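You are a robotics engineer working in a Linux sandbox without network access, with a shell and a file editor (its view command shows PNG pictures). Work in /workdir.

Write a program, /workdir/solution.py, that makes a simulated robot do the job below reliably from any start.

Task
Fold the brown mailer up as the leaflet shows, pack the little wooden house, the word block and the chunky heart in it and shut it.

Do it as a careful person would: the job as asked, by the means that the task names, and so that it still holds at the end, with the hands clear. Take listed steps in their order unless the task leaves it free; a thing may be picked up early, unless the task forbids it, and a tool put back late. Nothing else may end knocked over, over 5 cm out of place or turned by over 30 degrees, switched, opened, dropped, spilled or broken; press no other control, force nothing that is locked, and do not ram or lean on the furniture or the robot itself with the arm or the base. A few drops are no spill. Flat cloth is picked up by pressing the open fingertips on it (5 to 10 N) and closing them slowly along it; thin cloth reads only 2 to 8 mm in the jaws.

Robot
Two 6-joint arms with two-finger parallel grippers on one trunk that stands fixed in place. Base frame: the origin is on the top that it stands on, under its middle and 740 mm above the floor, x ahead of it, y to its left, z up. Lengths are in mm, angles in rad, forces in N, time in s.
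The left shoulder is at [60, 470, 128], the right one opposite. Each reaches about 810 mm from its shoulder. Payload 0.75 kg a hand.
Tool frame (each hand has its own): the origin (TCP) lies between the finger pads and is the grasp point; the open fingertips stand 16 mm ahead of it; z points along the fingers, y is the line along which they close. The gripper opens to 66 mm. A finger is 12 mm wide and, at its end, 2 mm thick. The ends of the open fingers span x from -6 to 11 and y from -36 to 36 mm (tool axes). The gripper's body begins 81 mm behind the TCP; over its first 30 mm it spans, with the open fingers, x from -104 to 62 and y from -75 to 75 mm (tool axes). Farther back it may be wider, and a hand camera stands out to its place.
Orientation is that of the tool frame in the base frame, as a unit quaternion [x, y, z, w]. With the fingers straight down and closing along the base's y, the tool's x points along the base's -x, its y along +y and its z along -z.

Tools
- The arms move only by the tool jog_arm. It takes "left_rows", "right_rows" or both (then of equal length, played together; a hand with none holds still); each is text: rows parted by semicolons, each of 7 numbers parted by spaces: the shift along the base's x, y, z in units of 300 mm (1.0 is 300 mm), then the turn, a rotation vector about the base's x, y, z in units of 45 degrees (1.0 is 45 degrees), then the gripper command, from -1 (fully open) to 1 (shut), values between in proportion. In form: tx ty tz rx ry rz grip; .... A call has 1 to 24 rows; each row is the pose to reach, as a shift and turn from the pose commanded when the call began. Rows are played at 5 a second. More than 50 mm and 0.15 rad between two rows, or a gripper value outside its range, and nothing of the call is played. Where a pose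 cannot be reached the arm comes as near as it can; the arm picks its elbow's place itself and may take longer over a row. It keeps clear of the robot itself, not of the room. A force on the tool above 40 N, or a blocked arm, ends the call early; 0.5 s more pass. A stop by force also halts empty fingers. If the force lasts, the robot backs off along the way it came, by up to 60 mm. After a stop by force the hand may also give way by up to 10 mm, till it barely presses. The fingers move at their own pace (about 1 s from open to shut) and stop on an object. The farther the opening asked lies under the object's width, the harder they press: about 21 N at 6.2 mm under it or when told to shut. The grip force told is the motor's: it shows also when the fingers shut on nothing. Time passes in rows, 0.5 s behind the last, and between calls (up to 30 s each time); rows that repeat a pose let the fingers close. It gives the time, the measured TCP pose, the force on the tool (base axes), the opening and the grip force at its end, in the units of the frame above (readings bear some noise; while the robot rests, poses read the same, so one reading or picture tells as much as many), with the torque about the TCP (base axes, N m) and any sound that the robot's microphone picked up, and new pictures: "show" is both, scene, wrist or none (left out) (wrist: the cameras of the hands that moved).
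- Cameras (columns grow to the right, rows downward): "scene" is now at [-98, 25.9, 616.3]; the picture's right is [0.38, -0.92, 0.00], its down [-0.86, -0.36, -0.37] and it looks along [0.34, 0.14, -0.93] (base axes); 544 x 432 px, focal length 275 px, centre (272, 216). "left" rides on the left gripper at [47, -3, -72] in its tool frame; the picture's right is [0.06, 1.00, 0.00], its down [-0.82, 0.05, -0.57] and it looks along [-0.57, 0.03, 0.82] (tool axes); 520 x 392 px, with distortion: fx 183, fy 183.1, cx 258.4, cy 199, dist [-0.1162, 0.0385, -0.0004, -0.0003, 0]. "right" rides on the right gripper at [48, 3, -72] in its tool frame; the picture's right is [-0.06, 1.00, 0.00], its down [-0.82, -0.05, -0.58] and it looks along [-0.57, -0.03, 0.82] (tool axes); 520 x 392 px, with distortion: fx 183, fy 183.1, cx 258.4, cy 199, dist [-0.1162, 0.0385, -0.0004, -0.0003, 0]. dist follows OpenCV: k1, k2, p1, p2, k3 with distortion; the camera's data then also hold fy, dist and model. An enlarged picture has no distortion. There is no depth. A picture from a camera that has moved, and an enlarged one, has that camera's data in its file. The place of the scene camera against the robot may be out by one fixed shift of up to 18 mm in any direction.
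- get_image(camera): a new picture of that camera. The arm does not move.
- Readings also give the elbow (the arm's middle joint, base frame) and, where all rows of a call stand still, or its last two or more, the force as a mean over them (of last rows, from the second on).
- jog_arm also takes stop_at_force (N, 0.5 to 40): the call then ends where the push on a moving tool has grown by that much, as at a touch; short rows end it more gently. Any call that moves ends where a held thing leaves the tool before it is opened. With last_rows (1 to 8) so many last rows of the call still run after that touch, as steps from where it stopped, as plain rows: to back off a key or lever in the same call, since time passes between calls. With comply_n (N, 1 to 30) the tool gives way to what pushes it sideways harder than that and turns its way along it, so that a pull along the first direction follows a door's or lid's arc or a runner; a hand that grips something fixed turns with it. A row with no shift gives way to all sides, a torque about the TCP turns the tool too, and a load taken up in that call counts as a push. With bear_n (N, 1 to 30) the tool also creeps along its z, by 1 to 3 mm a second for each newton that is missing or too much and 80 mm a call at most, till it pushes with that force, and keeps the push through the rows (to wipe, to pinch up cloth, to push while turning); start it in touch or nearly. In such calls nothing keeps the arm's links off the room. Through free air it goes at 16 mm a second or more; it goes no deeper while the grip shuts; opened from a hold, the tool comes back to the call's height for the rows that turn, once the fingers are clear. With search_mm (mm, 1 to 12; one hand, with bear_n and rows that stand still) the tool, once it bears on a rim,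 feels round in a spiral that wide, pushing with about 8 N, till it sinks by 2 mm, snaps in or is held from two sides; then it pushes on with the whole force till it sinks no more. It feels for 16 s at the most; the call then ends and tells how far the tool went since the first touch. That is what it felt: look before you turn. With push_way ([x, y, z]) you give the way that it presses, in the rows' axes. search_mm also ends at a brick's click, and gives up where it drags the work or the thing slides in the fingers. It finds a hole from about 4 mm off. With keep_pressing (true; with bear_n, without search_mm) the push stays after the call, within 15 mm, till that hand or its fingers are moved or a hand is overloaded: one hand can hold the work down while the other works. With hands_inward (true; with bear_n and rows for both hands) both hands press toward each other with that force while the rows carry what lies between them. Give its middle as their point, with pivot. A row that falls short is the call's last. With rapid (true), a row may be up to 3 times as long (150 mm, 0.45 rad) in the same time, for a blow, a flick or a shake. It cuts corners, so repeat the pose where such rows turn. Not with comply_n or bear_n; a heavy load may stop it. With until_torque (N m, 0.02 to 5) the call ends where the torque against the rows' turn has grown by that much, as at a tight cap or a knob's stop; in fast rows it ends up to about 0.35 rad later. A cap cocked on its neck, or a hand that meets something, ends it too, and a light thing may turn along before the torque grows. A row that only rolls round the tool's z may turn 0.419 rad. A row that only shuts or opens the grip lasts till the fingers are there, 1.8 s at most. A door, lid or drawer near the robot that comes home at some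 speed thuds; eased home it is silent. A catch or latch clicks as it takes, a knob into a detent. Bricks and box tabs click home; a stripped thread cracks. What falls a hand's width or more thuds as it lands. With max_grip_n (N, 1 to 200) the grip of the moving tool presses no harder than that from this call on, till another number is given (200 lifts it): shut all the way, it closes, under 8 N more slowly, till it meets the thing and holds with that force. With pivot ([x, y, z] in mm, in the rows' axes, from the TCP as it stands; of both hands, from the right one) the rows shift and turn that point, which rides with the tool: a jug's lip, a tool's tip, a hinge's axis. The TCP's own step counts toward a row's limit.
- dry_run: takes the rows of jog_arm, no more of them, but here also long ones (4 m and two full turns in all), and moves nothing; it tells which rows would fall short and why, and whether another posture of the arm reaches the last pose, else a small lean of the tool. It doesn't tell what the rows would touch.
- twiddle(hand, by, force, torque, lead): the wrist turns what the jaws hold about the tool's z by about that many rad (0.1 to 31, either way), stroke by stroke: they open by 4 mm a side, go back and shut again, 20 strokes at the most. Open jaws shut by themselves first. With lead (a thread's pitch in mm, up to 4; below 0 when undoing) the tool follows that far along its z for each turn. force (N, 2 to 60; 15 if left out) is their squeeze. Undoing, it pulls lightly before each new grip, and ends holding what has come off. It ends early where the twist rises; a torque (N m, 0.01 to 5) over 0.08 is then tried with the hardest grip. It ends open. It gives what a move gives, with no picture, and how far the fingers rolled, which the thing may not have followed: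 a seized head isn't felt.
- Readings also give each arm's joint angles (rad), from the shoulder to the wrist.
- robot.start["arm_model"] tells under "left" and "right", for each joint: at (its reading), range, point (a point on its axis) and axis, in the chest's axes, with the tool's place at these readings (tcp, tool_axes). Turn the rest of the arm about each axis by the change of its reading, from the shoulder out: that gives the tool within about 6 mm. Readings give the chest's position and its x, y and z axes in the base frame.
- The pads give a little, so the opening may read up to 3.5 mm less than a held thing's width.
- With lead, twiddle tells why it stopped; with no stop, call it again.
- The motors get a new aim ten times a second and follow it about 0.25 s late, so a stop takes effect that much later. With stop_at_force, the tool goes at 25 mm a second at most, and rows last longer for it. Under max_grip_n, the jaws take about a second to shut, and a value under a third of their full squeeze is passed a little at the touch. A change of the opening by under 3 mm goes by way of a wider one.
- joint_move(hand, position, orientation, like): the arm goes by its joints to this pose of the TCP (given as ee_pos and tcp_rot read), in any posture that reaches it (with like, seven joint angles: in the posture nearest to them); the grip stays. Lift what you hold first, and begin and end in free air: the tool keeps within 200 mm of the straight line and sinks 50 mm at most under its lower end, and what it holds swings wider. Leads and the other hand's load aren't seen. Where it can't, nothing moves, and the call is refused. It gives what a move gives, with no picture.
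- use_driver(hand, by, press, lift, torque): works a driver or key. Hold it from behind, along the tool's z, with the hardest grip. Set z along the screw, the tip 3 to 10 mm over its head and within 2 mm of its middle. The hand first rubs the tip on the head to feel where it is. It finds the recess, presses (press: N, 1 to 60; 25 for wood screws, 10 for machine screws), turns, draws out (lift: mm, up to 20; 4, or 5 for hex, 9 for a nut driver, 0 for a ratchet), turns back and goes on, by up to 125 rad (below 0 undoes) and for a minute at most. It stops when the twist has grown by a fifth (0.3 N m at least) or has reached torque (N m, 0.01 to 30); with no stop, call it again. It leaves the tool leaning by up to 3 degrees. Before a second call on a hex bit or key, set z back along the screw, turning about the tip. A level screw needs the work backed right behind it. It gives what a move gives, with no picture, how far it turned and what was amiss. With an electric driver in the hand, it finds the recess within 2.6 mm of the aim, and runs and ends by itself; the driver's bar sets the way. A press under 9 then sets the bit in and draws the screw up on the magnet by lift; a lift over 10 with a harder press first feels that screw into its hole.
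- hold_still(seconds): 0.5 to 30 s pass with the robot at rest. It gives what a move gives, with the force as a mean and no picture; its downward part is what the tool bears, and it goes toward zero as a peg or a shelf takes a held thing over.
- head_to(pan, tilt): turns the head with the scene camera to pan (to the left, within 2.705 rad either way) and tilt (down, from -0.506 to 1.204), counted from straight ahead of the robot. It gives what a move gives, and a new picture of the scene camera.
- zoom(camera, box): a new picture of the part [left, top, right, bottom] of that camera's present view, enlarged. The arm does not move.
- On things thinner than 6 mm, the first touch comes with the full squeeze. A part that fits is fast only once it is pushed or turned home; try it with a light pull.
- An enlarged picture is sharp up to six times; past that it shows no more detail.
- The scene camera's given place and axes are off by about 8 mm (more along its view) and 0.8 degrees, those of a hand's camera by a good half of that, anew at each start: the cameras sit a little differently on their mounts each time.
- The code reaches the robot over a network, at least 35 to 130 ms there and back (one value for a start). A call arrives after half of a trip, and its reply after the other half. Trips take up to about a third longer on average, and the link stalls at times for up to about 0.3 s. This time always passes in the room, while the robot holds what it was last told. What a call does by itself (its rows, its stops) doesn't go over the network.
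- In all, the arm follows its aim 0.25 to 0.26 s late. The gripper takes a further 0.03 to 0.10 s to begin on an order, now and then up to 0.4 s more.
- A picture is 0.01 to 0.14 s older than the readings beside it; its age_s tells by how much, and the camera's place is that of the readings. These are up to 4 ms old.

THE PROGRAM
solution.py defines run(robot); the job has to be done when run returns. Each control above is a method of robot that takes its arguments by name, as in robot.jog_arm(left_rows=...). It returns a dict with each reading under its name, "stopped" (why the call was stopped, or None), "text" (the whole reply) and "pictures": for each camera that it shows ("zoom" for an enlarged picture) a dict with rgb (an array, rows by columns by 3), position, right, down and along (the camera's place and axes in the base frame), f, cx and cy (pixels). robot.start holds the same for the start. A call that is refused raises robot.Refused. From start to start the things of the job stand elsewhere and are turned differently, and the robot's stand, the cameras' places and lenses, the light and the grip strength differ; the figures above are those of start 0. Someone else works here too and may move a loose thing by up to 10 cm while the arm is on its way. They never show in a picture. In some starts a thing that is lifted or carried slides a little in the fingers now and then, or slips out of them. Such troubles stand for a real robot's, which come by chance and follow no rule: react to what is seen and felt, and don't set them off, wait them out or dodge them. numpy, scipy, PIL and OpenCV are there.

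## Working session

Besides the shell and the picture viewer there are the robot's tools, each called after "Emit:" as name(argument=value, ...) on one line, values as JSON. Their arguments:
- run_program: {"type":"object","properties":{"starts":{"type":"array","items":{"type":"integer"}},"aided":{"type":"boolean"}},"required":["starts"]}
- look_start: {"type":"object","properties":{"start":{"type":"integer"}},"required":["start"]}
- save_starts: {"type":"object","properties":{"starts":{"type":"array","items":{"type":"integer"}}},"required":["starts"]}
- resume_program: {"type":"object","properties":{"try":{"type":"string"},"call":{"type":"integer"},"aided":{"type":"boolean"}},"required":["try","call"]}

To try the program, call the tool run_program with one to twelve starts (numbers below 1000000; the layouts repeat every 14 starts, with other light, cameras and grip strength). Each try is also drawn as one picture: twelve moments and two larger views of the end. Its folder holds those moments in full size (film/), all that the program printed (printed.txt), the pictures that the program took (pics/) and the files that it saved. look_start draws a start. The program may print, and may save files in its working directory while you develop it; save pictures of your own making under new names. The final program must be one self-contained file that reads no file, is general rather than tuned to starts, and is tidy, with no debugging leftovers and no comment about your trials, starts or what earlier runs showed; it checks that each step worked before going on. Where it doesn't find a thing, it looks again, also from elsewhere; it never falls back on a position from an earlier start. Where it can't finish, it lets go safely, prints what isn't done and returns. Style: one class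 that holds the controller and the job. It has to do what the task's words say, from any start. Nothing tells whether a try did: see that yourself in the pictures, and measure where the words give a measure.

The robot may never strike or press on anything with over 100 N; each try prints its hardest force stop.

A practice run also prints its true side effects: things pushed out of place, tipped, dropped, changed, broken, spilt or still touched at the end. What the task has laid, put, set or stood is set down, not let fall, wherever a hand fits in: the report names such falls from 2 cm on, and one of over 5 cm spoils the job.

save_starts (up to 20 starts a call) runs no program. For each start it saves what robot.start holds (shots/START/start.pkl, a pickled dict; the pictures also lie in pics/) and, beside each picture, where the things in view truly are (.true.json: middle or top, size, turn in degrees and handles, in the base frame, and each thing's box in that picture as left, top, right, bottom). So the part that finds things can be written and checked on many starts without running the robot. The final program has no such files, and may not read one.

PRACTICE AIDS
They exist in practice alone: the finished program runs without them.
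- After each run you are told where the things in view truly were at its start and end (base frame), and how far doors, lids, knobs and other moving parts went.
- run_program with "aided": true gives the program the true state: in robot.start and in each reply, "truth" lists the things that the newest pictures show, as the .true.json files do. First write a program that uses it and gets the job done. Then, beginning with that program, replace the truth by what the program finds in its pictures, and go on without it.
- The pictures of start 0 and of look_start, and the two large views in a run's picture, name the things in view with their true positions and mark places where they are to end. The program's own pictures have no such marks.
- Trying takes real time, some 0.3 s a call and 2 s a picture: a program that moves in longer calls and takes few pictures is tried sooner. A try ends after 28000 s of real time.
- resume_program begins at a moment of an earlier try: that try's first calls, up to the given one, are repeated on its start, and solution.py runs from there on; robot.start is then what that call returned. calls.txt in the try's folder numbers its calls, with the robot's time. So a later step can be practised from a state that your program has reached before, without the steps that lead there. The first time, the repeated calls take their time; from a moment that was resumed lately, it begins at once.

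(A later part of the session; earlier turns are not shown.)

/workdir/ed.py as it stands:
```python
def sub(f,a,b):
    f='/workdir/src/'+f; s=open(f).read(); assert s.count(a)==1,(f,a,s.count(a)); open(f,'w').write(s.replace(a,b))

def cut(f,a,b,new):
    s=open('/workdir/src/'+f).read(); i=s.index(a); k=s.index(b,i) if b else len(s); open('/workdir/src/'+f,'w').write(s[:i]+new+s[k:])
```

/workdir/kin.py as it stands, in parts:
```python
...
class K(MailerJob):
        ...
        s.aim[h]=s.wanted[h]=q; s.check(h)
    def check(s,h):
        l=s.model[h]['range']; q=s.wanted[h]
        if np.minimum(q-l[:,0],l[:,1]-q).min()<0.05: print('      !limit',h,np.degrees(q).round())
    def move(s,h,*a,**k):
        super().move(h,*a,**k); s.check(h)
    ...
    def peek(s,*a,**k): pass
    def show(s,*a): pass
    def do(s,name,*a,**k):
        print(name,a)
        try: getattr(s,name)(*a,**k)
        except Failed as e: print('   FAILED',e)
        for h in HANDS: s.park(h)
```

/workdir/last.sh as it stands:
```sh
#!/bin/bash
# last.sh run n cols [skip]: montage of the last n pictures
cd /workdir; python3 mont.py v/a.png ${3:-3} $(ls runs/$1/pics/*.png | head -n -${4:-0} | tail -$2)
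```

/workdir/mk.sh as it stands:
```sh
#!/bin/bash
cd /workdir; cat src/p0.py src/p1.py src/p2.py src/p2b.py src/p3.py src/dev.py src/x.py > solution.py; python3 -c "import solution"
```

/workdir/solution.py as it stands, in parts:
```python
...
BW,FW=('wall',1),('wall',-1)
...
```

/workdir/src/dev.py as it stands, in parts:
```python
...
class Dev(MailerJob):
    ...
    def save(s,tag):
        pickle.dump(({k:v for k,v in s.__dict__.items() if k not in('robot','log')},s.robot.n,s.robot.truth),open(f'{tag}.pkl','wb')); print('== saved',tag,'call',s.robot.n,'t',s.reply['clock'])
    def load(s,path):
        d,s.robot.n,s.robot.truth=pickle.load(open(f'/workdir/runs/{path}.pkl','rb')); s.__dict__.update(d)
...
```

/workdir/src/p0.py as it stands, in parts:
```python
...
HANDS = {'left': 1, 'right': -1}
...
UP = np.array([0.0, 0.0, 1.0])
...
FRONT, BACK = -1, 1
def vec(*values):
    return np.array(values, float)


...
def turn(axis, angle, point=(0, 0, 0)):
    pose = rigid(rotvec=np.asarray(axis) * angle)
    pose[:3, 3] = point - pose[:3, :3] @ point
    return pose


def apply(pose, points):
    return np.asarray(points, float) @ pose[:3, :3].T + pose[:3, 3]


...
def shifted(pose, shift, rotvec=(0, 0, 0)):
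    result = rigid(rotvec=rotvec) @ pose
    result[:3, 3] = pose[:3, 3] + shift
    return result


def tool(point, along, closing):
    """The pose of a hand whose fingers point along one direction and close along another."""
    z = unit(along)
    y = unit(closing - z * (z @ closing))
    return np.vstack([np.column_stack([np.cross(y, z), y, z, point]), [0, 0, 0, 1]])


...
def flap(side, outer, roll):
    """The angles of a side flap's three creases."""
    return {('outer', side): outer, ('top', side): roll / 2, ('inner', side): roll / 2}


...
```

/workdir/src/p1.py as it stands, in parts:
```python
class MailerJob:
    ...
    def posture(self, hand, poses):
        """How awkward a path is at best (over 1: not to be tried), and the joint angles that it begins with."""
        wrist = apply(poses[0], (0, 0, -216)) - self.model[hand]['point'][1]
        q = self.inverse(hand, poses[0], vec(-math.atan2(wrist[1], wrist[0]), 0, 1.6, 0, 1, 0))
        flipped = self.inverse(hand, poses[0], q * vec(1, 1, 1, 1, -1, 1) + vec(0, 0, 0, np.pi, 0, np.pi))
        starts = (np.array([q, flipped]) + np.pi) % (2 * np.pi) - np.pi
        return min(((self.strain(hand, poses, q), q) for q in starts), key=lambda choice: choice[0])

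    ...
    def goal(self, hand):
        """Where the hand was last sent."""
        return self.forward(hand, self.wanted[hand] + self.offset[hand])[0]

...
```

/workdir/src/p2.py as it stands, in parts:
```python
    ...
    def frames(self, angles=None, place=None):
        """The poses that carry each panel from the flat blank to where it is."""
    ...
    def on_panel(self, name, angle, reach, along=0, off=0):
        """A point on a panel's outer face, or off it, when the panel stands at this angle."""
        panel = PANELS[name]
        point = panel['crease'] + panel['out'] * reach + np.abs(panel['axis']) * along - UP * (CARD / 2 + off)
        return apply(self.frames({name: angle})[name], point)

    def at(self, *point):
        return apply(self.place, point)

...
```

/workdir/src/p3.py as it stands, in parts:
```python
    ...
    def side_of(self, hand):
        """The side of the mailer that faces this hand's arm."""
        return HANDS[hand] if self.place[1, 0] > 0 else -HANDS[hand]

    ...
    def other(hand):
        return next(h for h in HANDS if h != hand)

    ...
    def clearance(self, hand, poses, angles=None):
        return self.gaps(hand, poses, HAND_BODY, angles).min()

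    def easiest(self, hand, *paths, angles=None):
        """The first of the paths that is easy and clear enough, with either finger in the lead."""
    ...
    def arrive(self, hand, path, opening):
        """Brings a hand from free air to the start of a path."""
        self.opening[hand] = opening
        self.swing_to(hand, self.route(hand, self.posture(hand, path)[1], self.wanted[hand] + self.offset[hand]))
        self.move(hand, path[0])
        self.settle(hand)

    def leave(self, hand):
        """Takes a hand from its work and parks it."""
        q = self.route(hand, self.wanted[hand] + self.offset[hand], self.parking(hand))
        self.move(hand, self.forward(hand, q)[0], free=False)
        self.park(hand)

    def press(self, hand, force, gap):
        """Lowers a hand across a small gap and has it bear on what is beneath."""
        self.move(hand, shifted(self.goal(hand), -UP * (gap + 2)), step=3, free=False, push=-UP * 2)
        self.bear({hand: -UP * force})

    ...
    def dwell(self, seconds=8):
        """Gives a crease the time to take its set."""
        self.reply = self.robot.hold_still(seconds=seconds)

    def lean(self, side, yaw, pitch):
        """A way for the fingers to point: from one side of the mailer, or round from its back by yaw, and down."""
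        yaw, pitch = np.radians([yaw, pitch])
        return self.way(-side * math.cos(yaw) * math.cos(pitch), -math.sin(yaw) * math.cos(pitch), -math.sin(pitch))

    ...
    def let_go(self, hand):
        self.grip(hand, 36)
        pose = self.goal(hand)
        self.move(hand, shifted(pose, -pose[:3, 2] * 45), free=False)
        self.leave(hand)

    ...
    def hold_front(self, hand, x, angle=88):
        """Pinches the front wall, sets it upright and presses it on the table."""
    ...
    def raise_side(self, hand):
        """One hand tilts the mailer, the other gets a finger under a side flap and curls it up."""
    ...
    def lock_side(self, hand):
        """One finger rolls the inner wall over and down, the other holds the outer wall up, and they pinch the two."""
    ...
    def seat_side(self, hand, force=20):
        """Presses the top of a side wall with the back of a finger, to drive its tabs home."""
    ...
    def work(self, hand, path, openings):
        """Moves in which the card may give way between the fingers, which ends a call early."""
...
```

Emit:
resume_program(try="038_start2", call=378, aided=true)

```text
start 2: the program ran to its end; ended at 1211 s after 57 calls; force stops 0; side effects: none; picture: runs/043_start2/film.png
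truly, at the start (base frame, mm): brown mailer middle [222.0, -42.0, 2.0], turned 91.0 degrees; little wooden house middle [217.0, 343.0, 13.0], turned -102.0 degrees; brown mailer inside top [218.0, -42.0, 3.0], turned 91.0 degrees; word block middle [209.0, 264.0, 13.0], turned 169.0 degrees; chunky heart middle [225.0, 424.0, 13.0], turned -178.0 degrees; brown mailer front wall middle [303.0, -41.0, 2.0], turned to 0.0 degrees (shut 90.0, open 0.0); brown mailer right front ear middle [300.0, 70.0, 2.0], turned to -0.0 degrees (shut 90.0, open 0.0); brown mailer right outer wall middle [221.0, 78.0, 2.0], turned to -0.0 degrees (shut 90.0, open 0.0); brown mailer right wall top middle [220.0, 110.0, 2.0], turned to 0.0 degrees (shut 90.0, open 0.0); brown mailer right inner wall middle [220.0, 141.0, 2.0], turned to 0.0 degrees (shut 90.0, open 0.0); brown mailer left front ear middle [303.0, -151.0, 2.0], turned to -0.0 degrees (shut 90.0, open 0.0); brown mailer back wall middle [141.0, -43.0, 2.0], turned to -0.0 degrees (shut 90.0, open 0.0); brown mailer right back ear middle [141.0, 68.0, 2.0], turned to 0.0 degrees (shut 90.0, open 0.0); brown mailer left outer wall middle [224.0, -161.0, 2.0], turned to -0.0 degrees (shut 90.0, open 0.0); brown mailer left wall top middle [224.0, -193.0, 2.0], turned to 0.0 degrees (shut 90.0, open 0.0); brown mailer left back ear middle [144.0, -153.0, 2.0], turned to 0.0 degrees (shut 90.0, open 0.0)
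truly, at the end (base frame, mm): brown mailer middle [201.0, -15.0, 2.0], turned -81.0 degrees; little wooden house middle [217.0, 343.0, 13.0], turned -102.0 degrees; brown mailer inside top [205.0, -14.0, 3.0], turned -81.0 degrees; word block middle [209.0, 264.0, 13.0], turned 169.0 degrees; chunky heart middle [225.0, 424.0, 13.0], turned -178.0 degrees; order tray middle [217.0, 343.0, 8.0], turned 174.0 degrees; brown mailer right lid wing middle [277.0, -104.0, 110.0], turned to 0.8 degrees (shut 90.0, open 0.0); brown mailer left lid wing middle [247.0, 94.0, 110.0], turned to -5.1 degrees (shut 90.0, open 0.0); brown mailer left inner wall middle [171.0, 165.0, 4.0], turned to 0.9 degrees (shut 90.0, open 0.0); brown mailer right wall top middle [216.0, -101.0, 58.0], turned to 94.9 degrees (shut 90.0, open 0.0); brown mailer right outer wall middle [216.0, -105.0, 30.0], turned to 89.5 degrees (shut 90.0, open 0.0); brown mailer left wall top middle [176.0, 135.0, 2.0], turned to 1.0 degrees (shut 90.0, open 0.0); brown mailer right back ear middle [247.0, -96.0, 30.0], turned to 89.4 degrees (shut 90.0, open 0.0); brown mailer right inner wall middle [215.0, -98.0, 30.0], turned to 84.4 degrees (shut 90.0, open 0.0); brown mailer right front ear middle [186.0, -106.0, 29.0], turned to 89.4 degrees (shut 90.0, open 0.0); brown mailer left back ear middle [218.0, 78.0, 30.0], turned to 86.2 degrees (shut 90.0, open 0.0)
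truly, parts that move: brown mailer front wall turns from 90 (shut) to 0 (open) degrees: 0 at the start, 0 to 89.4 on the way, 89.4 at the end; brown mailer right front ear turns from 90 (shut) to 0 (open) degrees: -0 at the start, -0 to 89.9 on the way, 89.4 at the end; brown mailer right outer wall turns from 90 (shut) to 0 (open) degrees: -0 at the start, -0 to 90.4 on the way, 89.5 at the end; brown mailer right wall top turns from 90 (shut) to 0 (open) degrees: 0 at the start, 0 to 98.6 on the way, 94.9 at the end; brown mailer right inner wall turns from 90 (shut) to 0 (open) degrees: 0 at the start, 0 to 108.9 on the way, 84.4 at the end; brown mailer left front ear turns from 90 (shut) to 0 (open) degrees: -0 at the start, -0 to 87.6 on the way, 87.6 at the end; brown mailer back wall turns from 90 (shut) to 0 (open) degrees: -0 at the start, -0 to 85.9 on the way, 85.2 at the end; brown mailer right back ear turns from 90 (shut) to 0 (open) degrees: 0 at the start, 0 to 89.9 on the way, 89.4 at the end
    easiest left *0.7/28 9.0/28 0.9/31 9.0/37 1.1/43 9.0/44
#388 held: moved [-2.2 -0. ] -0.7 TRUE BW=81 FW=89 e+b=87 e+f=86 e-b=86 e-f=88 w-=-5
    easiest right 9.0/-2:w+@9 *0.4/12
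    route right 4.94/36:i+@0 9.00/43:i+@0 9.00/42:i+@0 9.00/43:i+@0 9.00/43:i+@0 9.00/43:i+@0 9.00/43:i+@0 9.00/42:i+@0 9.00/36:i+@0
#399 rolled: moved [-5.   1.2] -0.0 TRUE BW=86 FW=89 e+b=90 e+f=90 e-b=86 e-f=88 i+=57 o+=90 t+=99
    r tip [ 75.1 -12.4  18.1] err [-3.3 -2.3  0.5] F [-1.8  0.1  3.2] w 29.8 q [  75   15  110  -11   49 -111]
#402 pinched: moved [-5.2  1.2] 0.0 TRUE BW=85 FW=89 e+b=90 e+f=90 e-b=86 e-f=88 i+=109 o+=90 t+=71
    r tip [ 82.5 -11.8  18.8] err [-5.3 -1.7  3.2] F [-6.7  1.7 -0.5] w 8.2 q [  74   13  112  -11   48 -112]
#405 open: moved [-5.2  1.2] 0.0 TRUE BW=85 FW=89 e+b=89 e+f=90 e-b=86 e-f=88 i+=102 o+=90 t+=77
#411 left: moved [-5.3  1.2] -0.1 SEEN 0.90 BW=86 FW=88 e+b=87 e+f=86 e-b=87 e-f=89 i+=90 o+=89 t+=89 w-=-5 | ERR [0.  0.1] 0.1 i+=-10
    easiest right 1.6/48 1.6/49 *0.3/16 0.3/14
   >> 415 heard: click, click
#418 seat: moved [0. 0.] -0.1 TRUE BW=85 FW=89 e+b=89 e+f=89 e-b=86 e-f=88 i+=94 o+=90 t+=85
    r tip [76.5 -9.2 56.6] err [ 0.4 -0.  -0.6] F [-3.6  2.7 12.5] w 0.1 q [ 55   3 132  67  29 -13]
#421 seat: moved [ 0.6 -0.1] -0.2 TRUE BW=85 FW=89 e+b=89 e+f=89 e-b=86 e-f=88 i+=84 o+=89 t+=95
    r tip [77.3 -9.6 55.8] err [ 0.7 -0.4 -0.8] F [-8.7  3.6 20.5] w 0.1 q [ 55   3 132  67  29 -13]
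#426 left: moved [ 0.7 -0.6] -0.6 TRUE BW=85 FW=89 e+f=89 e-b=86 e-f=88 i+=84 w-=-5
#432 rest: moved [ 1.1 -0.6] -0.9 SEEN 0.93 BW=86 FW=88 e+b=87 e+f=86 e-b=87 e-f=89 i+=89 o+=89 t+=89 w-=-5 | ERR [0.4 0.3] 0.5 i+=5 t+=-6
#434 later: moved [ 0.3 -0.4] -0.5 TRUE e+b=89 e+f=89 e-b=86 i+=84 o+=90 t+=95 w-=-5
== saved side1 call 434 t 1211.0
```

```bash
cd /workdir
cat > src/x.py <<'E'

def experiment(j):
    j.load('043_start2/side1'); self=j
    j.raise_side('left'); j.peek('curled',('outer',-1)); j.save('curled')
    j.lock_side('left'); j.leave('left'); j.peek('left',('outer',-1))
    j.seat_side('left'); j.leave('left'); j.peek('left',adopt=False)
    j.let_go('right'); j.peek('rest',BW,FW);  j.save('side2')
E
./mk.sh; grep -n "heard" runs/043_start2/replies.txt; python3 -c "
import pickle;d=pickle.load(open('/workdir/runs/043_start2/side1.pkl','rb'))[0];print(d['reply'].keys())"
```

```text
720:heard: click, click
dict_keys(['stopped', 'text', 'clock', 'left_ee_pos', 'left_tcp_rot', 'left_ft_force', 'left_mean force', 'left_wrist_torque', 'left_width', 'left_grip_force', 'left_joint angles', 'left_elbow', 'right_ee_pos', 'right_tcp_rot', 'right_ft_force', 'right_mean force', 'right_wrist_torque', 'right_width', 'right_grip_force', 'right_joint angles', 'right_elbow', 'chest position', 'chest axes', 'head pan, tilt', 'truth', 'pictures'])
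```

Emit:
resume_program(try="043_start2", call=434, aided=true)

```text
start 2: the program crashed; ended at 1466 s after 96 calls; force stops 0; side effects: none; picture: runs/044_start2/film.png
truly, at the start (base frame, mm): brown mailer middle [222.0, -42.0, 2.0], turned 91.0 degrees; little wooden house middle [217.0, 343.0, 13.0], turned -102.0 degrees; brown mailer inside top [218.0, -42.0, 3.0], turned 91.0 degrees; word block middle [209.0, 264.0, 13.0], turned 169.0 degrees; chunky heart middle [225.0, 424.0, 13.0], turned -178.0 degrees; brown mailer front wall middle [303.0, -41.0, 2.0], turned to 0.0 degrees (shut 90.0, open 0.0); brown mailer right front ear middle [300.0, 70.0, 2.0], turned to -0.0 degrees (shut 90.0, open 0.0); brown mailer right outer wall middle [221.0, 78.0, 2.0], turned to -0.0 degrees (shut 90.0, open 0.0); brown mailer right wall top middle [220.0, 110.0, 2.0], turned to 0.0 degrees (shut 90.0, open 0.0); brown mailer right inner wall middle [220.0, 141.0, 2.0], turned to 0.0 degrees (shut 90.0, open 0.0); brown mailer left front ear middle [303.0, -151.0, 2.0], turned to -0.0 degrees (shut 90.0, open 0.0); brown mailer back wall middle [141.0, -43.0, 2.0], turned to -0.0 degrees (shut 90.0, open 0.0); brown mailer right back ear middle [141.0, 68.0, 2.0], turned to 0.0 degrees (shut 90.0, open 0.0); brown mailer left outer wall middle [224.0, -161.0, 2.0], turned to -0.0 degrees (shut 90.0, open 0.0); brown mailer left wall top middle [224.0, -193.0, 2.0], turned to 0.0 degrees (shut 90.0, open 0.0); brown mailer left back ear middle [144.0, -153.0, 2.0], turned to 0.0 degrees (shut 90.0, open 0.0)
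truly, at the end (base frame, mm): brown mailer middle [201.0, -14.0, 2.0], turned -80.0 degrees; little wooden house middle [217.0, 343.0, 13.0], turned -102.0 degrees; brown mailer inside top [205.0, -13.0, 3.0], turned -80.0 degrees; word block middle [209.0, 263.0, 13.0], turned 169.0 degrees; chunky heart middle [225.0, 423.0, 13.0], turned -178.0 degrees; order tray middle [217.0, 343.0, 8.0], turned 174.0 degrees; brown mailer right lid wing middle [277.0, -102.0, 110.0], turned to 0.6 degrees (shut 90.0, open 0.0); brown mailer left lid wing middle [244.0, 96.0, 110.0], turned to -5.2 degrees (shut 90.0, open 0.0); brown mailer right wall top middle [216.0, -100.0, 58.0], turned to 94.6 degrees (shut 90.0, open 0.0); brown mailer right outer wall middle [216.0, -103.0, 30.0], turned to 89.5 degrees (shut 90.0, open 0.0); brown mailer right back ear middle [247.0, -95.0, 30.0], turned to 89.4 degrees (shut 90.0, open 0.0); brown mailer right inner wall middle [215.0, -96.0, 30.0], turned to 84.7 degrees (shut 90.0, open 0.0); brown mailer right front ear middle [187.0, -105.0, 29.0], turned to 89.5 degrees (shut 90.0, open 0.0); brown mailer left wall top middle [185.0, 73.0, 58.0], turned to 91.9 degrees (shut 90.0, open 0.0); brown mailer left back ear middle [217.0, 78.0, 30.0], turned to 89.4 degrees (shut 90.0, open 0.0); brown mailer left outer wall middle [185.0, 76.0, 30.0], turned to 89.5 degrees (shut 90.0, open 0.0)
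truly, parts that move: brown mailer front wall turns from 90 (shut) to 0 (open) degrees: 0 at the start, 0 to 90.2 on the way, 90.2 at the end; brown mailer right front ear turns from 90 (shut) to 0 (open) degrees: -0 at the start, -0 to 89.9 on the way, 89.5 at the end; brown mailer right outer wall turns from 90 (shut) to 0 (open) degrees: -0 at the start, -0 to 90.4 on the way, 89.5 at the end; brown mailer right wall top turns from 90 (shut) to 0 (open) degrees: 0 at the start, 0 to 98.6 on the way, 94.6 at the end; brown mailer right inner wall turns from 90 (shut) to 0 (open) degrees: 0 at the start, 0 to 108.9 on the way, 84.7 at the end; brown mailer left front ear turns from 90 (shut) to 0 (open) degrees: -0 at the start, -0 to 90 on the way, 89.4 at the end; brown mailer back wall turns from 90 (shut) to 0 (open) degrees: -0 at the start, -0 to 85.9 on the way, 85.7 at the end; brown mailer right back ear turns from 90 (shut) to 0 (open) degrees: 0 at the start, 0 to 89.9 on the way, 89.4 at the end
@0
#472 curled: moved [ 0.5 -0.8] 0.4 SEEN 0.90 BW=86 FW=88 e+b=88 e+f=86 e-b=87 e-f=89 i+=89 i-=22 o+=89 o-=51 t+=89 t-=25 w-=-5 | ERR [ 0.1 -0.1] -0.2 i+=5 i-=20 t+=-5 t-=-17
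== saved curled call 472 t 1324.8
    easiest right *0.4/28 9.0/28
#483 held: moved [1.  0.2] -0.3 TRUE BW=85 FW=90 e+b=89 e+f=89 e-b=86 e-f=88 i+=84 o+=90 t+=95
    easiest left 1.2/30 1.0/-10:lid@7 9.0/26 1.0/-10:lid@7 *0.6/30 1.0/-10:lid@7 6.4/9:o-@9 1.4/9:o-@9 2.4/9:w-@3 0.9/-1:tuck@5
   >> 492 stopped in row 3 (left hand): the held thing left the tool; the commanded pose is now the measured one
   STOP 492 stopped in row 3 (left hand): the held thing left the tool; the commanded pose is now the measured one
#494 rolled: moved [-0.7  0.6] -0.1 TRUE FW=90 e+b=89 e+f=90 e-b=89 e-f=89 i+=85 i-=53 o+=90 o-=89 t+=95 t-=97
    l tip [-77.4  -8.1  22.2] err [1.  1.9 4.6] F [ 1.1 -0.1 -1.5] w 41.1 q [ 78  21 100  -8  60 -88]
#497 pinched: moved [0.8 1.3] -0.6 TRUE FW=90 e+b=89 e+f=90 e-b=90 e-f=90 i+=85 i-=110 o+=90 o-=90 t+=95 t-=70
    l tip [-86.3  -6.7  24.4] err [1.5 3.3 8.8] F [ 3.4  1.  -1.3] w 8.2 q [ 78  19 102  -9  59 -87]
#500 open: moved [0.5 1.4] -0.5 TRUE FW=90 e+b=89 e+f=90 e-b=89 e-f=90 i+=85 i-=101 o+=90 o-=90 t+=95 t-=78
#506 left: moved [0.2 1.3] -0.3 SEEN 0.90 BW=87 FW=89 e+b=88 e+f=86 e-b=89 e-f=90 i+=89 i-=93 o+=89 o-=89 t+=89 t-=91 w-=-4 | ERR [ 0.4 -0.2] -0.0 i+=5 i-=-7 t+=-5
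    easiest left *0.4/50 0.4/50
   >> 513 heard: click, click
#516 seat: moved [-0.3 -0.5] 0.2 TRUE FW=90 e+f=90 e-b=89 e-f=89 i+=85 i-=93 o+=90 o-=89 t+=95 t-=86 w-=-5
    l tip [-77.8  -9.3  58.9] err [-0.9 -0.2 -0.9] F [ 7.4  0.2 10.9] w 0.0 q [ 83   3 130 -62  24  -3]
#519 seat: moved [-1.9 -0.5] 0.6 tilt1 TRUE FW=90 e+f=90 e-b=89 e-f=89 i+=85 i-=88 o+=90 o-=89 t+=95 t-=92 w-=-5
    l tip [-79.7 -10.1  58.2] err [-1.9 -0.7 -0.7] F [10.3  0.4 15.3] w 0.0 q [ 83   3 130 -61  24  -4]
#524 left: moved [-1.9 -1.5] 0.9 TRUE BW=86 FW=90 e+b=89 e+f=90 e-f=89 i+=85 i-=87 o+=90 t+=95
Traceback (most recent call last):
  File "solution.py", line 1228, in run
    try: experiment(j)
         ~~~~~~~~~~^^^
  File "solution.py", line 1238, in experiment
    j.let_go('right'); j.peek('rest',BW,FW);  j.save('side2')
                                     ^^
NameError: name 'BW' is not defined
```

```bash
cd /workdir; grep -q "^BW,FW" src/dev.py || echo "BW,FW=('wall',1),('wall',-1)" >> src/dev.py
cat > src/x.py <<'E'

def experiment(j):
    j.load('044_start2/curled'); self=j
    j.lock_side('left'); j.leave('left'); j.peek('left',('outer',-1))
    j.seat_side('left'); j.leave('left')
    j.let_go('right'); j.peek('rest',BW,FW);  j.save('side2')
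E
./mk.sh; tail -5 runs/044_start2/calls.txt | cut -c1-150; ./last.sh 044_start2 2 2
```

```text
526 1452.6 s jog_arm
527 1455.3 s jog_arm
528 1460.8 s jog_arm
529 1465.6 s jog_arm
530 1466.5 s joint_move
```

View /workdir/v/a.png

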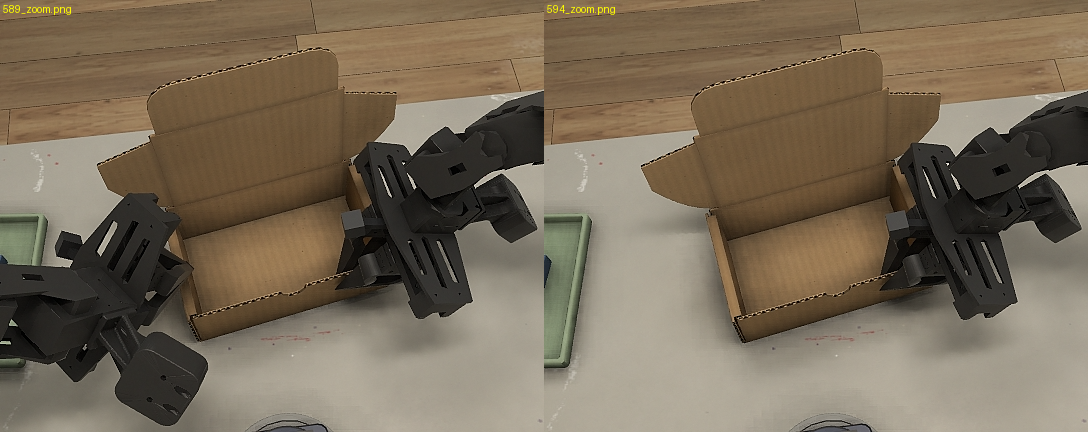

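```bash
cd /workdir
cat > src/p4.py <<'E'

    # The lid

    def fold_wing(self, hand, angle):
        """One finger sweeps a wing round, the other backs the lid."""
        side, helper = self.side_of(hand), self.other(hand)
        name, frame = ('wing', side), self.frames()['lid']
        now, inward = self.angles[name], frame[:3, 2]
        arc = [(now, 42, 14), *((a, np.interp(a, (60, 120), (41, 37)), 1) for a in np.linspace(now, angle, 12))]
        tips = [self.on_panel(name, a, reach, 163, off) for a, reach, off in arc]
        openings = [max(0, (tip - frame[:3, 3]) @ inward + np.interp(a, (100, 130), (5, 0))) for tip, (a, _, _) in zip(tips, arc)]
        ways = [frame[:3, :3] @ vec(-side * math.cos(pitch), -math.sin(pitch), 0) for pitch in np.radians((15, 28, 40))]
        path = self.easiest(hand, *([tool(tip - inward * opening / 2, way, inward) for tip, opening in zip(tips, openings)]
                                    for way in ways), angles={name: 90})
        self.hold_front(helper, -side * 20, 90); self.peek('held', adopt=False)
        self.arrive(hand, path, openings[0])
        self.work(hand, path[1:6], openings[1:6]); self.peek('third', adopt=False)
        self.work(hand, path[6:9], openings[6:9]); self.peek('half', adopt=False)
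        self.work(hand, path[9:], openings[9:])
        self.dwell(); self.peek('wing', adopt=False); self.show(hand)
        back = [i for i, (a, _, _) in enumerate(arc) if a > 75][-2::-1]
        self.work(hand, [path[i] for i in back], [openings[i] for i in back])
        self.move(hand, shifted(self.goal(hand), self.way(side * 25, 0, 0)), free=False)
        self.angles[name] = 92
        self.leave(hand)
        self.let_go(helper)

    @staticmethod
    def touching(point, inward, way, closing):
        """The pose in which the nearest corner of the shut fingertips meets a face at this point."""
        pose = tool(point, way, closing)
        return shifted(pose, -inward * (np.abs(inward @ pose[:3, :2]) @ (5, 2)))

    def hold_side(self, hand, force=18):
        """Presses on the top of a side wall, clear of the lid."""
        side = self.side_of(hand)
        paths = [[tool(self.at(side * 87, 0, 68), self.lean(side, yaw, 45), UP)] for yaw in (0, -20, 20, -35)]
        self.arrive(hand, self.easiest(hand, *paths), 0)
        self.press(hand, force, 8)

    def tuck_path(self, side, stages, closing):
        """The poses of a hand that bears on the tuck flap, for angles of the lid and of the flap."""
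        poses = []
        for lid, tuck, off in stages:
            frame = self.frames({'lid': lid + 90 - self.angles['wall', BACK], 'tuck': tuck})['tuck']
            way = self.lean(side, np.interp(lid + tuck, (0, 100, 160), (45, 0, -45)), np.interp(lid + tuck, (0, 100, 160), (15, 50, 35)))
            poses.append(self.touching(apply(frame, (-side * 15, 210.8 + 33, -off)), frame[:3, 2], way, closing(way)))
        return poses

    def shut_lid(self, hand):
        """A fingertip shuts the lid by its flap, folds the flap over the front wall, lifts it and leads it in."""
        side, helper = self.side_of(hand), self.other(hand)
        now = self.angles['lid'] + self.angles['wall', BACK] - 90
        stages = [(now, 0, 20), *((a, max(0, a) / 5, 0) for a in np.linspace(now, 86, 10)),
                  (86, 35, 0), (84, 52, 0), (81, 66, 0), (76, 78, 0), (68, 88, 0), (58, 95, 0), (57, 112, 0), (63, 110, 0), (69, 106, 0), (69, 106, 20)]
        path = self.easiest(hand, *(self.tuck_path(side, stages, closing) for closing in (lambda way: UP, lambda way: np.cross(UP, way))),
                            angles={'lid': 90, 'tuck': 90})
        self.hold_side(helper); self.peek('held', adopt=False); self.show(helper)
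        self.arrive(hand, path, 0)
        self.move(hand, path[1:7], step=6, free=False); self.peek('half', adopt=False)
        self.move(hand, path[7:11], step=6, free=False); self.peek('down', adopt=False)
        self.move(hand, path[11:14], step=4, free=False)
        self.dwell(); self.peek('over', adopt=False); self.show(hand)
        self.move(hand, path[14:17], step=3, free=False)
        self.dwell(4); self.peek('lifted', adopt=False); self.show(hand)
        self.move(hand, path[17], step=2, free=False); self.peek('in', adopt=False); self.show(hand)
        self.move(hand, path[18:20], step=3, free=False); self.peek('lowered', adopt=False); self.show(hand)
        self.move(hand, path[20], step=6, free=False); self.peek('off', adopt=False)
        self.angles.update({'lid': 69, 'tuck': 100})
        self.leave(hand)
        self.move(helper, shifted(self.goal(helper), self.way(-side * 15, 0, 20)), free=False)
        self.leave(helper)

    def press_lid(self, hand):
        """Presses the lid down at its front until it bears."""
        side = self.side_of(hand)
        arc = [self.on_panel('lid', a + 90 - self.angles['wall', BACK], 88, side * 20, off)
               for a, off in ((self.angles['lid'], 15), *((a, 2) for a in np.linspace(self.angles['lid'], 92, 4)))]
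        path = self.easiest(hand, *([tool(point, self.lean(side, yaw, pitch), UP) for point in arc] for yaw, pitch in ((0, 55), (-25, 50), (20, 60))))
        self.arrive(hand, path, 0)
        self.move(hand, path[1:], step=3, free=False)
        self.dwell(); self.peek('pressed', adopt=False); self.show(hand)
        self.move(hand, path[0], free=False)
        self.angles.update({'lid': 90, 'tuck': 90})
        self.leave(hand)
E
sed -i 's#src/p3.py#src/p3.py src/p4.py#' mk.sh
cat > src/x.py <<'E'

def experiment(j):
    j.load('044_start2/curled'); self=j
    j.lock_side('left'); j.leave('left'); j.peek('left',('outer',-1))
    j.seat_side('left'); j.leave('left')
    j.let_go('right'); j.peek('rest',BW,FW);  j.save('side2')
E
./mk.sh; cat > t.py <<'E'
from kin import *
for pl in ((200,-14,-80),(210,-50,-90),(190,-40,-100)):
    j=K(*pl,FW=90,BW=86,epb=90,emb=90,epf=90,emf=90,op=90,om=90,tp=90,tm=90,ip=90,im=90); print(pl)
    j.do('fold_wing','right',155); j.do('fold_wing','left',155)
    for h in HANDS:
        j.angles.update({'lid':0,'tuck':0}); j.do('shut_lid',h); j.do('press_lid',h)
E
python3 t.py
```

```text
Traceback (most recent call last):
  File "/workdir/t.py", line 3, in <module>
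    j=K(*pl,FW=90,BW=86,epb=90,emb=90,epf=90,emf=90,op=90,om=90,tp=90,tm=90,ip=90,im=90); print(pl)
  File "/workdir/kin.py", line 11, in __init__
    for h in HANDS: s.park(h)
                    ~~~~~~^^^
  File "/workdir/solution.py", line 396, in park
    self.send(hand, self.aim[hand])
    ~~~~~~~~~^^^^^^^^^^^^^^^^^^^^^^
  File "/workdir/solution.py", line 376, in send
    self.reply = self.robot.joint_move(
                 ^^^^^^^^^^^^^^^^^^^^^
AttributeError: type object 'R' has no attribute 'joint_move'
```

```bash
cd /workdir; sed -i 's/    def check(s,h):/    def send(s,h,q): pass\n    def check(s,h):/' kin.py; python3 t.py | cut -c1-200
```

```text
(200, -14, -80)
fold_wing ('right', 155)
    easiest right *0.2/37 0.2/35
    easiest left *0.4/17 9.0/28
fold_wing ('left', 155)
    easiest left 0.3/34 *0.2/37
    easiest right 0.4/-2:w+@1 9.0/-2:w+@1 0.3/-1:w+@2 9.0/-1:w+@2 *0.3/18 9.0/18
shut_lid ('left',)
    easiest left 9.0/26 9.0/27 *9.0/27 9.0/30
   FAILED the left hand cannot reach its work
press_lid ('left',)
    easiest left 0.5/-7:w-@4 0.5/-9:lid@4 1.2/5:tuck@0 *0.5/5:tuck@0 0.3/-3:tuck@2 0.3/-7:tuck@4
shut_lid ('right',)
    easiest right *9.0/27 9.0/27 9.0/25 9.0/30
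   FAILED the right hand cannot reach its work
press_lid ('right',)
    easiest right 0.3/-9:lid@4 0.4/-1:w+@4 *1.0/5:tuck@0 1.0/5:tuck@0 0.3/-7:tuck@4 0.3/-2:tuck@2
(210, -50, -90)
fold_wing ('right', 155)
    easiest right *0.2/37 0.2/35
    easiest left *0.3/17 0.4/28
fold_wing ('left', 155)
    easiest left 0.2/34 *0.2/37
    easiest right 0.5/-2:w+@1 9.0/-2:w+@1 0.4/-1:w+@1 9.0/-1:w+@1 0.5/18 *0.2/18
shut_lid ('left',)
    easiest left 9.0/26 9.0/27 *3.7/27 9.0/30
   FAILED the left hand cannot reach its work
press_lid ('left',)
    easiest left 0.4/-7:w-@4 0.4/-9:lid@4 *0.6/5:tuck@0 0.5/5:tuck@0 0.3/-3:tuck@2 0.3/-7:tuck@4
shut_lid ('right',)
    easiest right 9.0/27 *9.0/27 9.0/25 9.0/30
   FAILED the right hand cannot reach its work
press_lid ('right',)
    easiest right 0.4/-9:lid@4 0.5/-1:w+@4 0.8/5:tuck@0 *0.8/5:tuck@0 0.2/-7:tuck@4 0.3/-2:tuck@2
    route right 0.76/9:tuck@7 0.96/1:tuck@0 0.81/8:tuck@0 1.05/-2:tuck@1 5.47/5:tuck@1 0.72/11:tuck@0 1.46/1:tuck@1 1.87/13:tuck@0 1.00/0:tuck@0
(190, -40, -100)
fold_wing ('right', 155)
    easiest right *0.3/37 0.4/35
    easiest left *0.3/17 0.4/28
fold_wing ('left', 155)
    easiest left 0.2/34 *0.2/37
    easiest right 9.0/-2:w+@2 *0.5/-2:w+@2 9.0/-1:w+@2 9.0/-1:w+@2 9.0/18 9.0/18
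shut_lid ('left',)
    easiest left 9.0/26 9.0/27 *9.0/27 9.0/30
   FAILED the left hand cannot reach its work
press_lid ('left',)
    easiest left 0.4/-7:w-@4 0.3/-9:lid@4 *0.7/5:tuck@0 0.7/5:tuck@0 0.3/-3:tuck@2 0.3/-7:tuck@4
shut_lid ('right',)
    easiest right 9.0/27 9.0/27 *9.0/25 9.0/30
   FAILED the right hand cannot reach its work
press_lid ('right',)
    easiest right 0.6/-9:lid@4 0.6/-1:w+@4 *0.5/5:tuck@0 0.5/5:tuck@0 0.3/-7:tuck@4 0.3/-2:tuck@2
```

```bash
cd /workdir; cat > t.py <<'E'
from kin import *
import itertools
stages=[(-4,0,20),*((a,max(0,a)/5,0) for a in np.linspace(-4,86,6)),(86,35,0),(81,66,0),(68,88,0),(57,112,0),(69,106,0),(69,106,20)]
js=[K(*pl,FW=90,BW=86,epb=90,emb=90,epf=90,emf=90,op=90,om=90,tp=90,tm=90,ip=90,im=90,wp=92,wm=92) for pl in ((200,-14,-80),(210,-50,-90),(190,-40,-100))]
res=[]
for y0,p0,pm,y1,p1 in itertools.product((45,),(15,35),(30,75,85),(-45,-65,-35),(30,45,55)):
    row=[]
    for j in js:
      for h in HANDS:
        side=j.side_of(h); best=9
        for cl in (0,1):
            P=[];worst=0
            for lid,tuck,off in stages:
                f=j.frames({'lid':lid+4,'tuck':tuck})['tuck']
                way=j.lean(side,np.interp(lid+tuck,(0,100,160),(y0,0,y1)),np.interp(lid+tuck,(0,100,160),(p0,pm,p1)))
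                worst=max(worst,np.degrees(np.arccos(way@f[:3,2])))
                P.append(tool(apply(f,(-side*15,244,-off)),way,UP if cl and pm<80 else j.way(0,1,0) if not cl else np.cross(way,j.way(0,1,0))))
            for Q in (P,[p@turn(UP,np.pi) for p in P]):
                best=min(best,max(j.posture(h,Q)[0],1-j.clearance(h,Q,{'lid':90,'tuck':90})/25))
        row.append(best)
    print(y0,p0,pm,y1,p1,f'{worst:.0f}',np.round(row,1))
E
python3 t.py | cut -c1-200 | awk '$6<=68'
```

```text
45 15 30 -45 30 62 [9.  0.9 3.2 0.5 4.2 1.4]
45 15 30 -45 45 62 [9.  0.9 1.6 0.5 4.2 0.8]
45 15 30 -45 55 62 [3.7 0.9 1.2 0.6 4.3 0.7]
45 15 30 -65 30 62 [9.  1.2 9.  0.7 9.  9. ]
45 15 30 -65 45 62 [9.  0.9 9.  0.6 9.  9. ]
45 15 30 -65 55 62 [9.  0.9 9.  0.5 9.  9. ]
45 15 30 -35 30 62 [1.2 0.9 1.1 0.5 4.2 0.8]
45 15 30 -35 45 62 [0.9 0.9 1.1 0.5 3.3 0.7]
45 15 30 -35 55 66 [0.7 9.  1.4 0.7 9.  0.6]
45 15 75 -45 30 49 [9.  0.7 9.  0.6 9.  9. ]
45 15 75 -45 45 56 [9.  0.7 2.6 0.6 9.  9. ]
45 15 75 -45 55 62 [3.7 0.5 1.  0.5 0.6 6.8]
45 15 75 -65 30 49 [9.  9.  9.  5.1 9.  9. ]
45 15 75 -65 45 49 [9.  3.  9.  1.4 9.  9. ]
45 15 75 -65 55 54 [9.  1.6 9.  0.9 9.  9. ]
45 15 75 -35 30 57 [9.  0.7 7.7 0.5 9.  3. ]
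45 15 75 -35 45 62 [9.  0.7 1.4 0.5 0.9 2.2]
45 15 75 -35 55 66 [0.7 0.4 0.5 0.4 0.5 0.8]
45 15 85 -45 30 49 [9.  0.7 9.  0.6 9.  9. ]
45 15 85 -45 45 56 [9.  0.5 2.1 0.4 1.1 1. ]
45 15 85 -45 55 62 [1.8 0.4 0.8 0.4 0.8 0.7]
45 15 85 -65 30 49 [9.  1.8 9.  2.7 9.  9. ]
45 15 85 -65 45 49 [9.  0.8 9.  0.7 9.  9. ]
45 15 85 -65 55 54 [9.  0.7 9.  0.6 9.  9. ]
45 15 85 -35 30 57 [9.  0.9 7.7 0.5 9.  3. ]
45 15 85 -35 45 62 [1.  0.6 0.6 0.5 0.8 0.7]
45 15 85 -35 55 66 [0.7 0.4 0.5 0.4 0.6 0.6]
45 35 30 -45 30 60 [9.  0.7 9.  0.6 9.  4.2]
45 35 30 -45 45 60 [9.  0.7 2.6 0.6 9.  4.2]
45 35 30 -45 55 62 [9.  0.8 1.4 0.7 9.  4.2]
45 35 30 -65 30 60 [9.  3.1 9.  0.9 9.  9. ]
45 35 30 -65 45 59 [9.  3.  9.  0.9 9.  9. ]
45 35 30 -65 55 59 [9.  1.6 9.  0.9 9.  9. ]
45 35 30 -35 30 60 [9.  0.7 7.7 0.5 9.  3. ]
45 35 30 -35 45 62 [9.  0.9 1.5 0.5 3.3 2.2]
45 35 30 -35 55 66 [3.  9.  1.4 0.7 9.  1.6]
45 35 75 -45 30 57 [9.  0.7 9.  0.6 9.  9. ]
45 35 75 -45 45 57 [9.  0.7 2.6 0.6 9.  9. ]
45 35 75 -45 55 62 [3.7 0.5 1.  0.5 0.7 6.8]
45 35 75 -65 30 57 [9.  9.  9.  5.1 9.  9. ]
45 35 75 -65 45 57 [9.  3.  9.  1.4 9.  9. ]
45 35 75 -65 55 57 [9.  1.6 9.  0.9 9.  9. ]
45 35 75 -35 30 57 [9.  0.7 7.7 0.5 9.  3. ]
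45 35 75 -35 45 62 [9.  0.7 1.4 0.5 0.9 2.2]
45 35 75 -35 55 66 [0.7 0.4 0.5 0.4 0.7 0.8]
45 35 85 -45 30 57 [9.  0.7 9.  0.6 9.  9. ]
45 35 85 -45 45 57 [9.  0.5 2.1 0.4 1.1 1. ]
45 35 85 -45 55 62 [1.8 0.4 0.8 0.4 0.8 0.7]
45 35 85 -65 30 57 [9.  1.8 9.  2.7 9.  9. ]
45 35 85 -65 45 57 [9.  0.8 9.  0.7 9.  9. ]
45 35 85 -65 55 57 [9.  0.7 9.  0.6 9.  9. ]
45 35 85 -35 30 57 [9.  0.9 7.7 0.5 9.  3. ]
45 35 85 -35 45 62 [1.  0.6 0.6 0.5 0.8 0.7]
45 35 85 -35 55 66 [0.7 0.4 0.5 0.4 0.7 0.6]
```

```bash
cd /workdir; cat > e_.py <<'E'
from ed import sub,cut
cut('p4.py',"    def tuck_path","    def shut_lid",'''    def tuck_path(self, side, stages, yaw, pitch, closing):
        """The poses of a hand that bears on the tuck flap, for angles of the lid and of the flap."""
        poses = []
        for lid, tuck, off in stages:
            frame = self.frames({'lid': lid + 90 - self.angles['wall', BACK], 'tuck': tuck})['tuck']
            way = self.lean(side, *(np.interp(lid + tuck, (0, 100, 160), values) for values in ((45, 0, yaw), (25, 85, pitch))))
            poses.append(self.touching(apply(frame, (-side * 15, 210.8 + 33, -off)), frame[:3, 2], way, closing(way)))
        return poses

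''')
sub('p4.py',"""        path = self.easiest(hand, *(self.tuck_path(side, stages, closing) for closing in (lambda way: UP, lambda way: np.cross(UP, way))),
                            angles={'lid': 90, 'tuck': 90})""","""        back = self.way(0, 1, 0)
        path = self.easiest(hand, *(self.tuck_path(side, stages, yaw, pitch, closing) for yaw, pitch in ((-45, 45), (-45, 55), (-35, 55))
                                    for closing in (lambda way: np.cross(back, way), lambda way: back)), angles={'lid': 90, 'tuck': 90})""")
sub('p4.py',"for yaw, pitch in ((0, 55), (-25, 50), (20, 60))))","for yaw, pitch in ((-25, 75), (0, 75), (-25, 60))),\n                            angles={'lid': 90, 'tuck': 90})")
E
python3 e_.py; cat > src/x.py <<'E'

def experiment(j):
    j.load('044_start2/curled'); self=j
    j.lock_side('left'); j.leave('left'); j.peek('left',('outer',-1))
    j.seat_side('left'); j.leave('left')
    j.let_go('right'); j.peek('rest',BW,FW);  j.save('side2')
    j.fold_wing('right',155); j.peek('wing',('wing',1),'lid'); j.save('wing1')
    j.fold_wing('left',155); j.peek('wing',('wing',-1),'lid'); j.save('wing2')
E
./mk.sh
```

```text
(no output)
```

Emit:
resume_program(try="044_start2", call=472, aided=true)

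```text
start 2: the program ran to its end; ended at 1618 s after 140 calls; force stops 0; side effects: none; picture: runs/045_start2/film.png
truly, at the start (base frame, mm): brown mailer middle [222.0, -42.0, 2.0], turned 91.0 degrees; little wooden house middle [217.0, 343.0, 13.0], turned -102.0 degrees; brown mailer inside top [218.0, -42.0, 3.0], turned 91.0 degrees; word block middle [209.0, 264.0, 13.0], turned 169.0 degrees; chunky heart middle [225.0, 424.0, 13.0], turned -178.0 degrees; brown mailer front wall middle [303.0, -41.0, 2.0], turned to 0.0 degrees (shut 90.0, open 0.0); brown mailer right front ear middle [300.0, 70.0, 2.0], turned to -0.0 degrees (shut 90.0, open 0.0); brown mailer right outer wall middle [221.0, 78.0, 2.0], turned to -0.0 degrees (shut 90.0, open 0.0); brown mailer right wall top middle [220.0, 110.0, 2.0], turned to 0.0 degrees (shut 90.0, open 0.0); brown mailer right inner wall middle [220.0, 141.0, 2.0], turned to 0.0 degrees (shut 90.0, open 0.0); brown mailer left front ear middle [303.0, -151.0, 2.0], turned to -0.0 degrees (shut 90.0, open 0.0); brown mailer back wall middle [141.0, -43.0, 2.0], turned to -0.0 degrees (shut 90.0, open 0.0); brown mailer right back ear middle [141.0, 68.0, 2.0], turned to 0.0 degrees (shut 90.0, open 0.0); brown mailer left outer wall middle [224.0, -161.0, 2.0], turned to -0.0 degrees (shut 90.0, open 0.0); brown mailer left wall top middle [224.0, -193.0, 2.0], turned to 0.0 degrees (shut 90.0, open 0.0); brown mailer left back ear middle [144.0, -153.0, 2.0], turned to 0.0 degrees (shut 90.0, open 0.0)
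truly, at the end (base frame, mm): brown mailer middle [205.0, -18.0, 2.0], turned -79.0 degrees; little wooden house middle [217.0, 343.0, 13.0], turned -102.0 degrees; brown mailer inside top [209.0, -17.0, 3.0], turned -79.0 degrees; word block middle [209.0, 263.0, 13.0], turned 169.0 degrees; chunky heart middle [225.0, 423.0, 13.0], turned -178.0 degrees; order tray middle [217.0, 343.0, 8.0], turned 174.0 degrees; brown mailer right lid wing middle [253.0, -89.0, 111.0], turned to 90.1 degrees (shut 90.0, open 0.0); brown mailer right wall top middle [221.0, -104.0, 58.0], turned to 94.6 degrees (shut 90.0, open 0.0); brown mailer left lid wing middle [224.0, 67.0, 111.0], turned to 90.4 degrees (shut 90.0, open 0.0); brown mailer left wall top middle [181.0, 108.0, 48.0], turned to 56.7 degrees (shut 90.0, open 0.0); brown mailer right outer wall middle [221.0, -107.0, 30.0], turned to 89.5 degrees (shut 90.0, open 0.0); brown mailer right front ear middle [192.0, -109.0, 28.0], turned to 89.5 degrees (shut 90.0, open 0.0); brown mailer right inner wall middle [220.0, -100.0, 30.0], turned to 84.7 degrees (shut 90.0, open 0.0); brown mailer left inner wall middle [186.0, 80.0, 56.0], turned to 63.9 degrees (shut 90.0, open 0.0); brown mailer left outer wall middle [184.0, 90.0, 23.0], turned to 48.6 degrees (shut 90.0, open 0.0); brown mailer left back ear middle [218.0, 75.0, 29.0], turned to 86.5 degrees (shut 90.0, open 0.0)
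truly, parts that move: brown mailer front wall turns from 90 (shut) to 0 (open) degrees: 0 at the start, 0 to 91.3 on the way, 90.8 at the end; brown mailer right front ear turns from 90 (shut) to 0 (open) degrees: -0 at the start, -0 to 89.5 on the way, 89.5 at the end; brown mailer right outer wall turns from 90 (shut) to 0 (open) degrees: -0 at the start, -0 to 89.6 on the way, 89.5 at the end; brown mailer right wall top turns from 90 (shut) to 0 (open) degrees: 0 at the start, 0 to 94.9 on the way, 94.6 at the end; brown mailer right inner wall turns from 90 (shut) to 0 (open) degrees: 0 at the start, 0 to 84.7 on the way, 84.7 at the end; brown mailer left front ear turns from 90 (shut) to 0 (open) degrees: -0 at the start, -0 to 90 on the way, 87.7 at the end; brown mailer back wall turns from 90 (shut) to 0 (open) degrees: -0 at the start, -0 to 91.4 on the way, 88.9 at the end; brown mailer right back ear turns from 90 (shut) to 0 (open) degrees: 0 at the start, 0 to 0 on the way, 0 at the end
=70 w-=-5
#503 left: moved [-0.1  1.3] -0.2 SEEN 0.90 BW=87 FW=88 e+b=88 e+f=86 e-b=88 e-f=90 i+=89 i-=93 o+=89 o-=89 t+=89 t-=91 w-=-5 | ERR [ 0.5 -0.4] -0.0 i+=5 i-=-15 t+=-6 t-=21
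    easiest left *0.4/49 0.4/49
#510 seat: moved [-0.5 -0.5] -0.0 TRUE FW=89 e+f=89 e-b=89 e-f=89 i+=84 i-=106 o+=89 o-=90 t+=95 t-=71 w-=-5
    l tip [-77.8  -7.2  60.2] err [-0.6  0.  -0.2] F [ 6.3 -0.5 10.5] w 0.0 q [ 83   3 130 -62  24  -3]
#513 seat: moved [-1.  -0.5] 0.1 TRUE FW=89 e+f=89 e-b=89 e-f=89 i+=84 i-=106 o+=89 o-=89 t+=95 t-=71 w-=-5
    l tip [-78.6  -7.6  60. ] err [-0.8 -0.5 -0.3] F [14.6  1.  14.8] w 0.0 q [ 83   3 130 -61  23  -4]
#524 rest: moved [ 4.  -1.6] 0.4 SEEN 0.80 BW=86 FW=88 e+b=88 e+f=86 e-b=88 e-f=91 i+=89 i-=93 o+=89 o-=93 t+=89 t-=91 w-=-4 | ERR [ 0.4 -0.1] 0.1 i+=5 i-=31 o-=41 t+=-6 t-=35
== saved side2 call 524 t 1460.3
    easiest right *0.2/37 0.2/35
    easiest left *0.4/17 9.0/28
#533 held: moved [-1.5  2.1] 0.9 TRUE BW=86 FW=89 e+f=89 e-b=86 e-f=88 i+=84 i-=62 o+=90 o-=52 t+=95 t-=56
#541 third: moved [-1.7  1.9] 0.6 tilt2 TRUE BW=91 FW=91 e-b=88 e-f=88 i+=84 i-=62 o+=90 o-=51 t+=95 t-=56 w+=34
#545 half: moved [-2.1  2. ] 0.5 tilt1 TRUE BW=91 FW=91 e-b=87 e-f=88 i+=84 i-=62 o+=90 o-=51 t+=95 w+=95
#551 wing: moved [-2.4  2.3] 0.9 TRUE FW=90 e-b=86 e-f=88 i+=84 i-=62 o+=90 o-=51 t+=95 w+=153
    r tip [ 46.1  52.8 111.7] err [-0.9  1.3 -0.7] F [ 3.4 -2.3  1.4] w 19.1 q [ 42  14 128 -74 -61  39]
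#566 wing: moved [-2.7  2.5] 0.8 SEEN 0.82 BW=89 FW=89 e+b=88 e+f=86 e-b=88 e-f=91 i+=89 i-=93 o+=89 o-=94 t+=89 t-=91 w+=90 w-=-6 | ERR [0.3 0. ] -0.1 i+=5 i-=29 o-=45 t+=-5 t-=34
== saved wing1 call 566 t 1532.5
    easiest left 0.3/34 *0.2/37
    easiest right 0.4/-3:w+@1 9.0/-3:w+@1 0.3/0:w+@2 9.0/0:w+@2 *0.3/20 9.0/20
#576 held: moved [ 1.2 -0.9] 0.4 TRUE BW=87 FW=90 e+f=90 e-b=86 e-f=88 i+=84 i-=64 o+=90 t+=95 w+=90
#586 third: moved [ 0.9 -0.5] 0.0 tilt1 TRUE BW=91 FW=91 e+f=90 e-b=87 i+=85 i-=64 o+=90 o-=48 t+=95 t-=56 w-=32
#590 half: moved [ 1.1 -0.6] 0.1 tilt1 TRUE FW=91 e+f=90 e-b=87 i+=85 i-=64 lid=6 o+=90 o-=49 t+=95 t-=57 w-=95
#596 wing: moved [1.3 0.4] -0.5 TRUE FW=91 e+f=90 e-b=86 i+=85 i-=64 o+=90 t+=95 t-=57 w-=154
    l tip [-45.   47.8 114.1] err [2.  0.3 1.8] F [-1.8 -1.9  0.3] w 19.6 q [ 56   7 138 -30 -45  19]
#612 wing: moved [1.1 0.1] -0.1 SEEN 0.81 BW=90 FW=90 e+b=105 e+f=99 e-b=109 e-f=110 i+=89 i-=64 o+=89 o-=49 t+=89 t-=58 w+=90 w-=90 | ERR [ 0.2 -0.1] 0.2 e+f=10 e-b=23 i+=5 t+=-5
== saved wing2 call 612 t 1617.5
```

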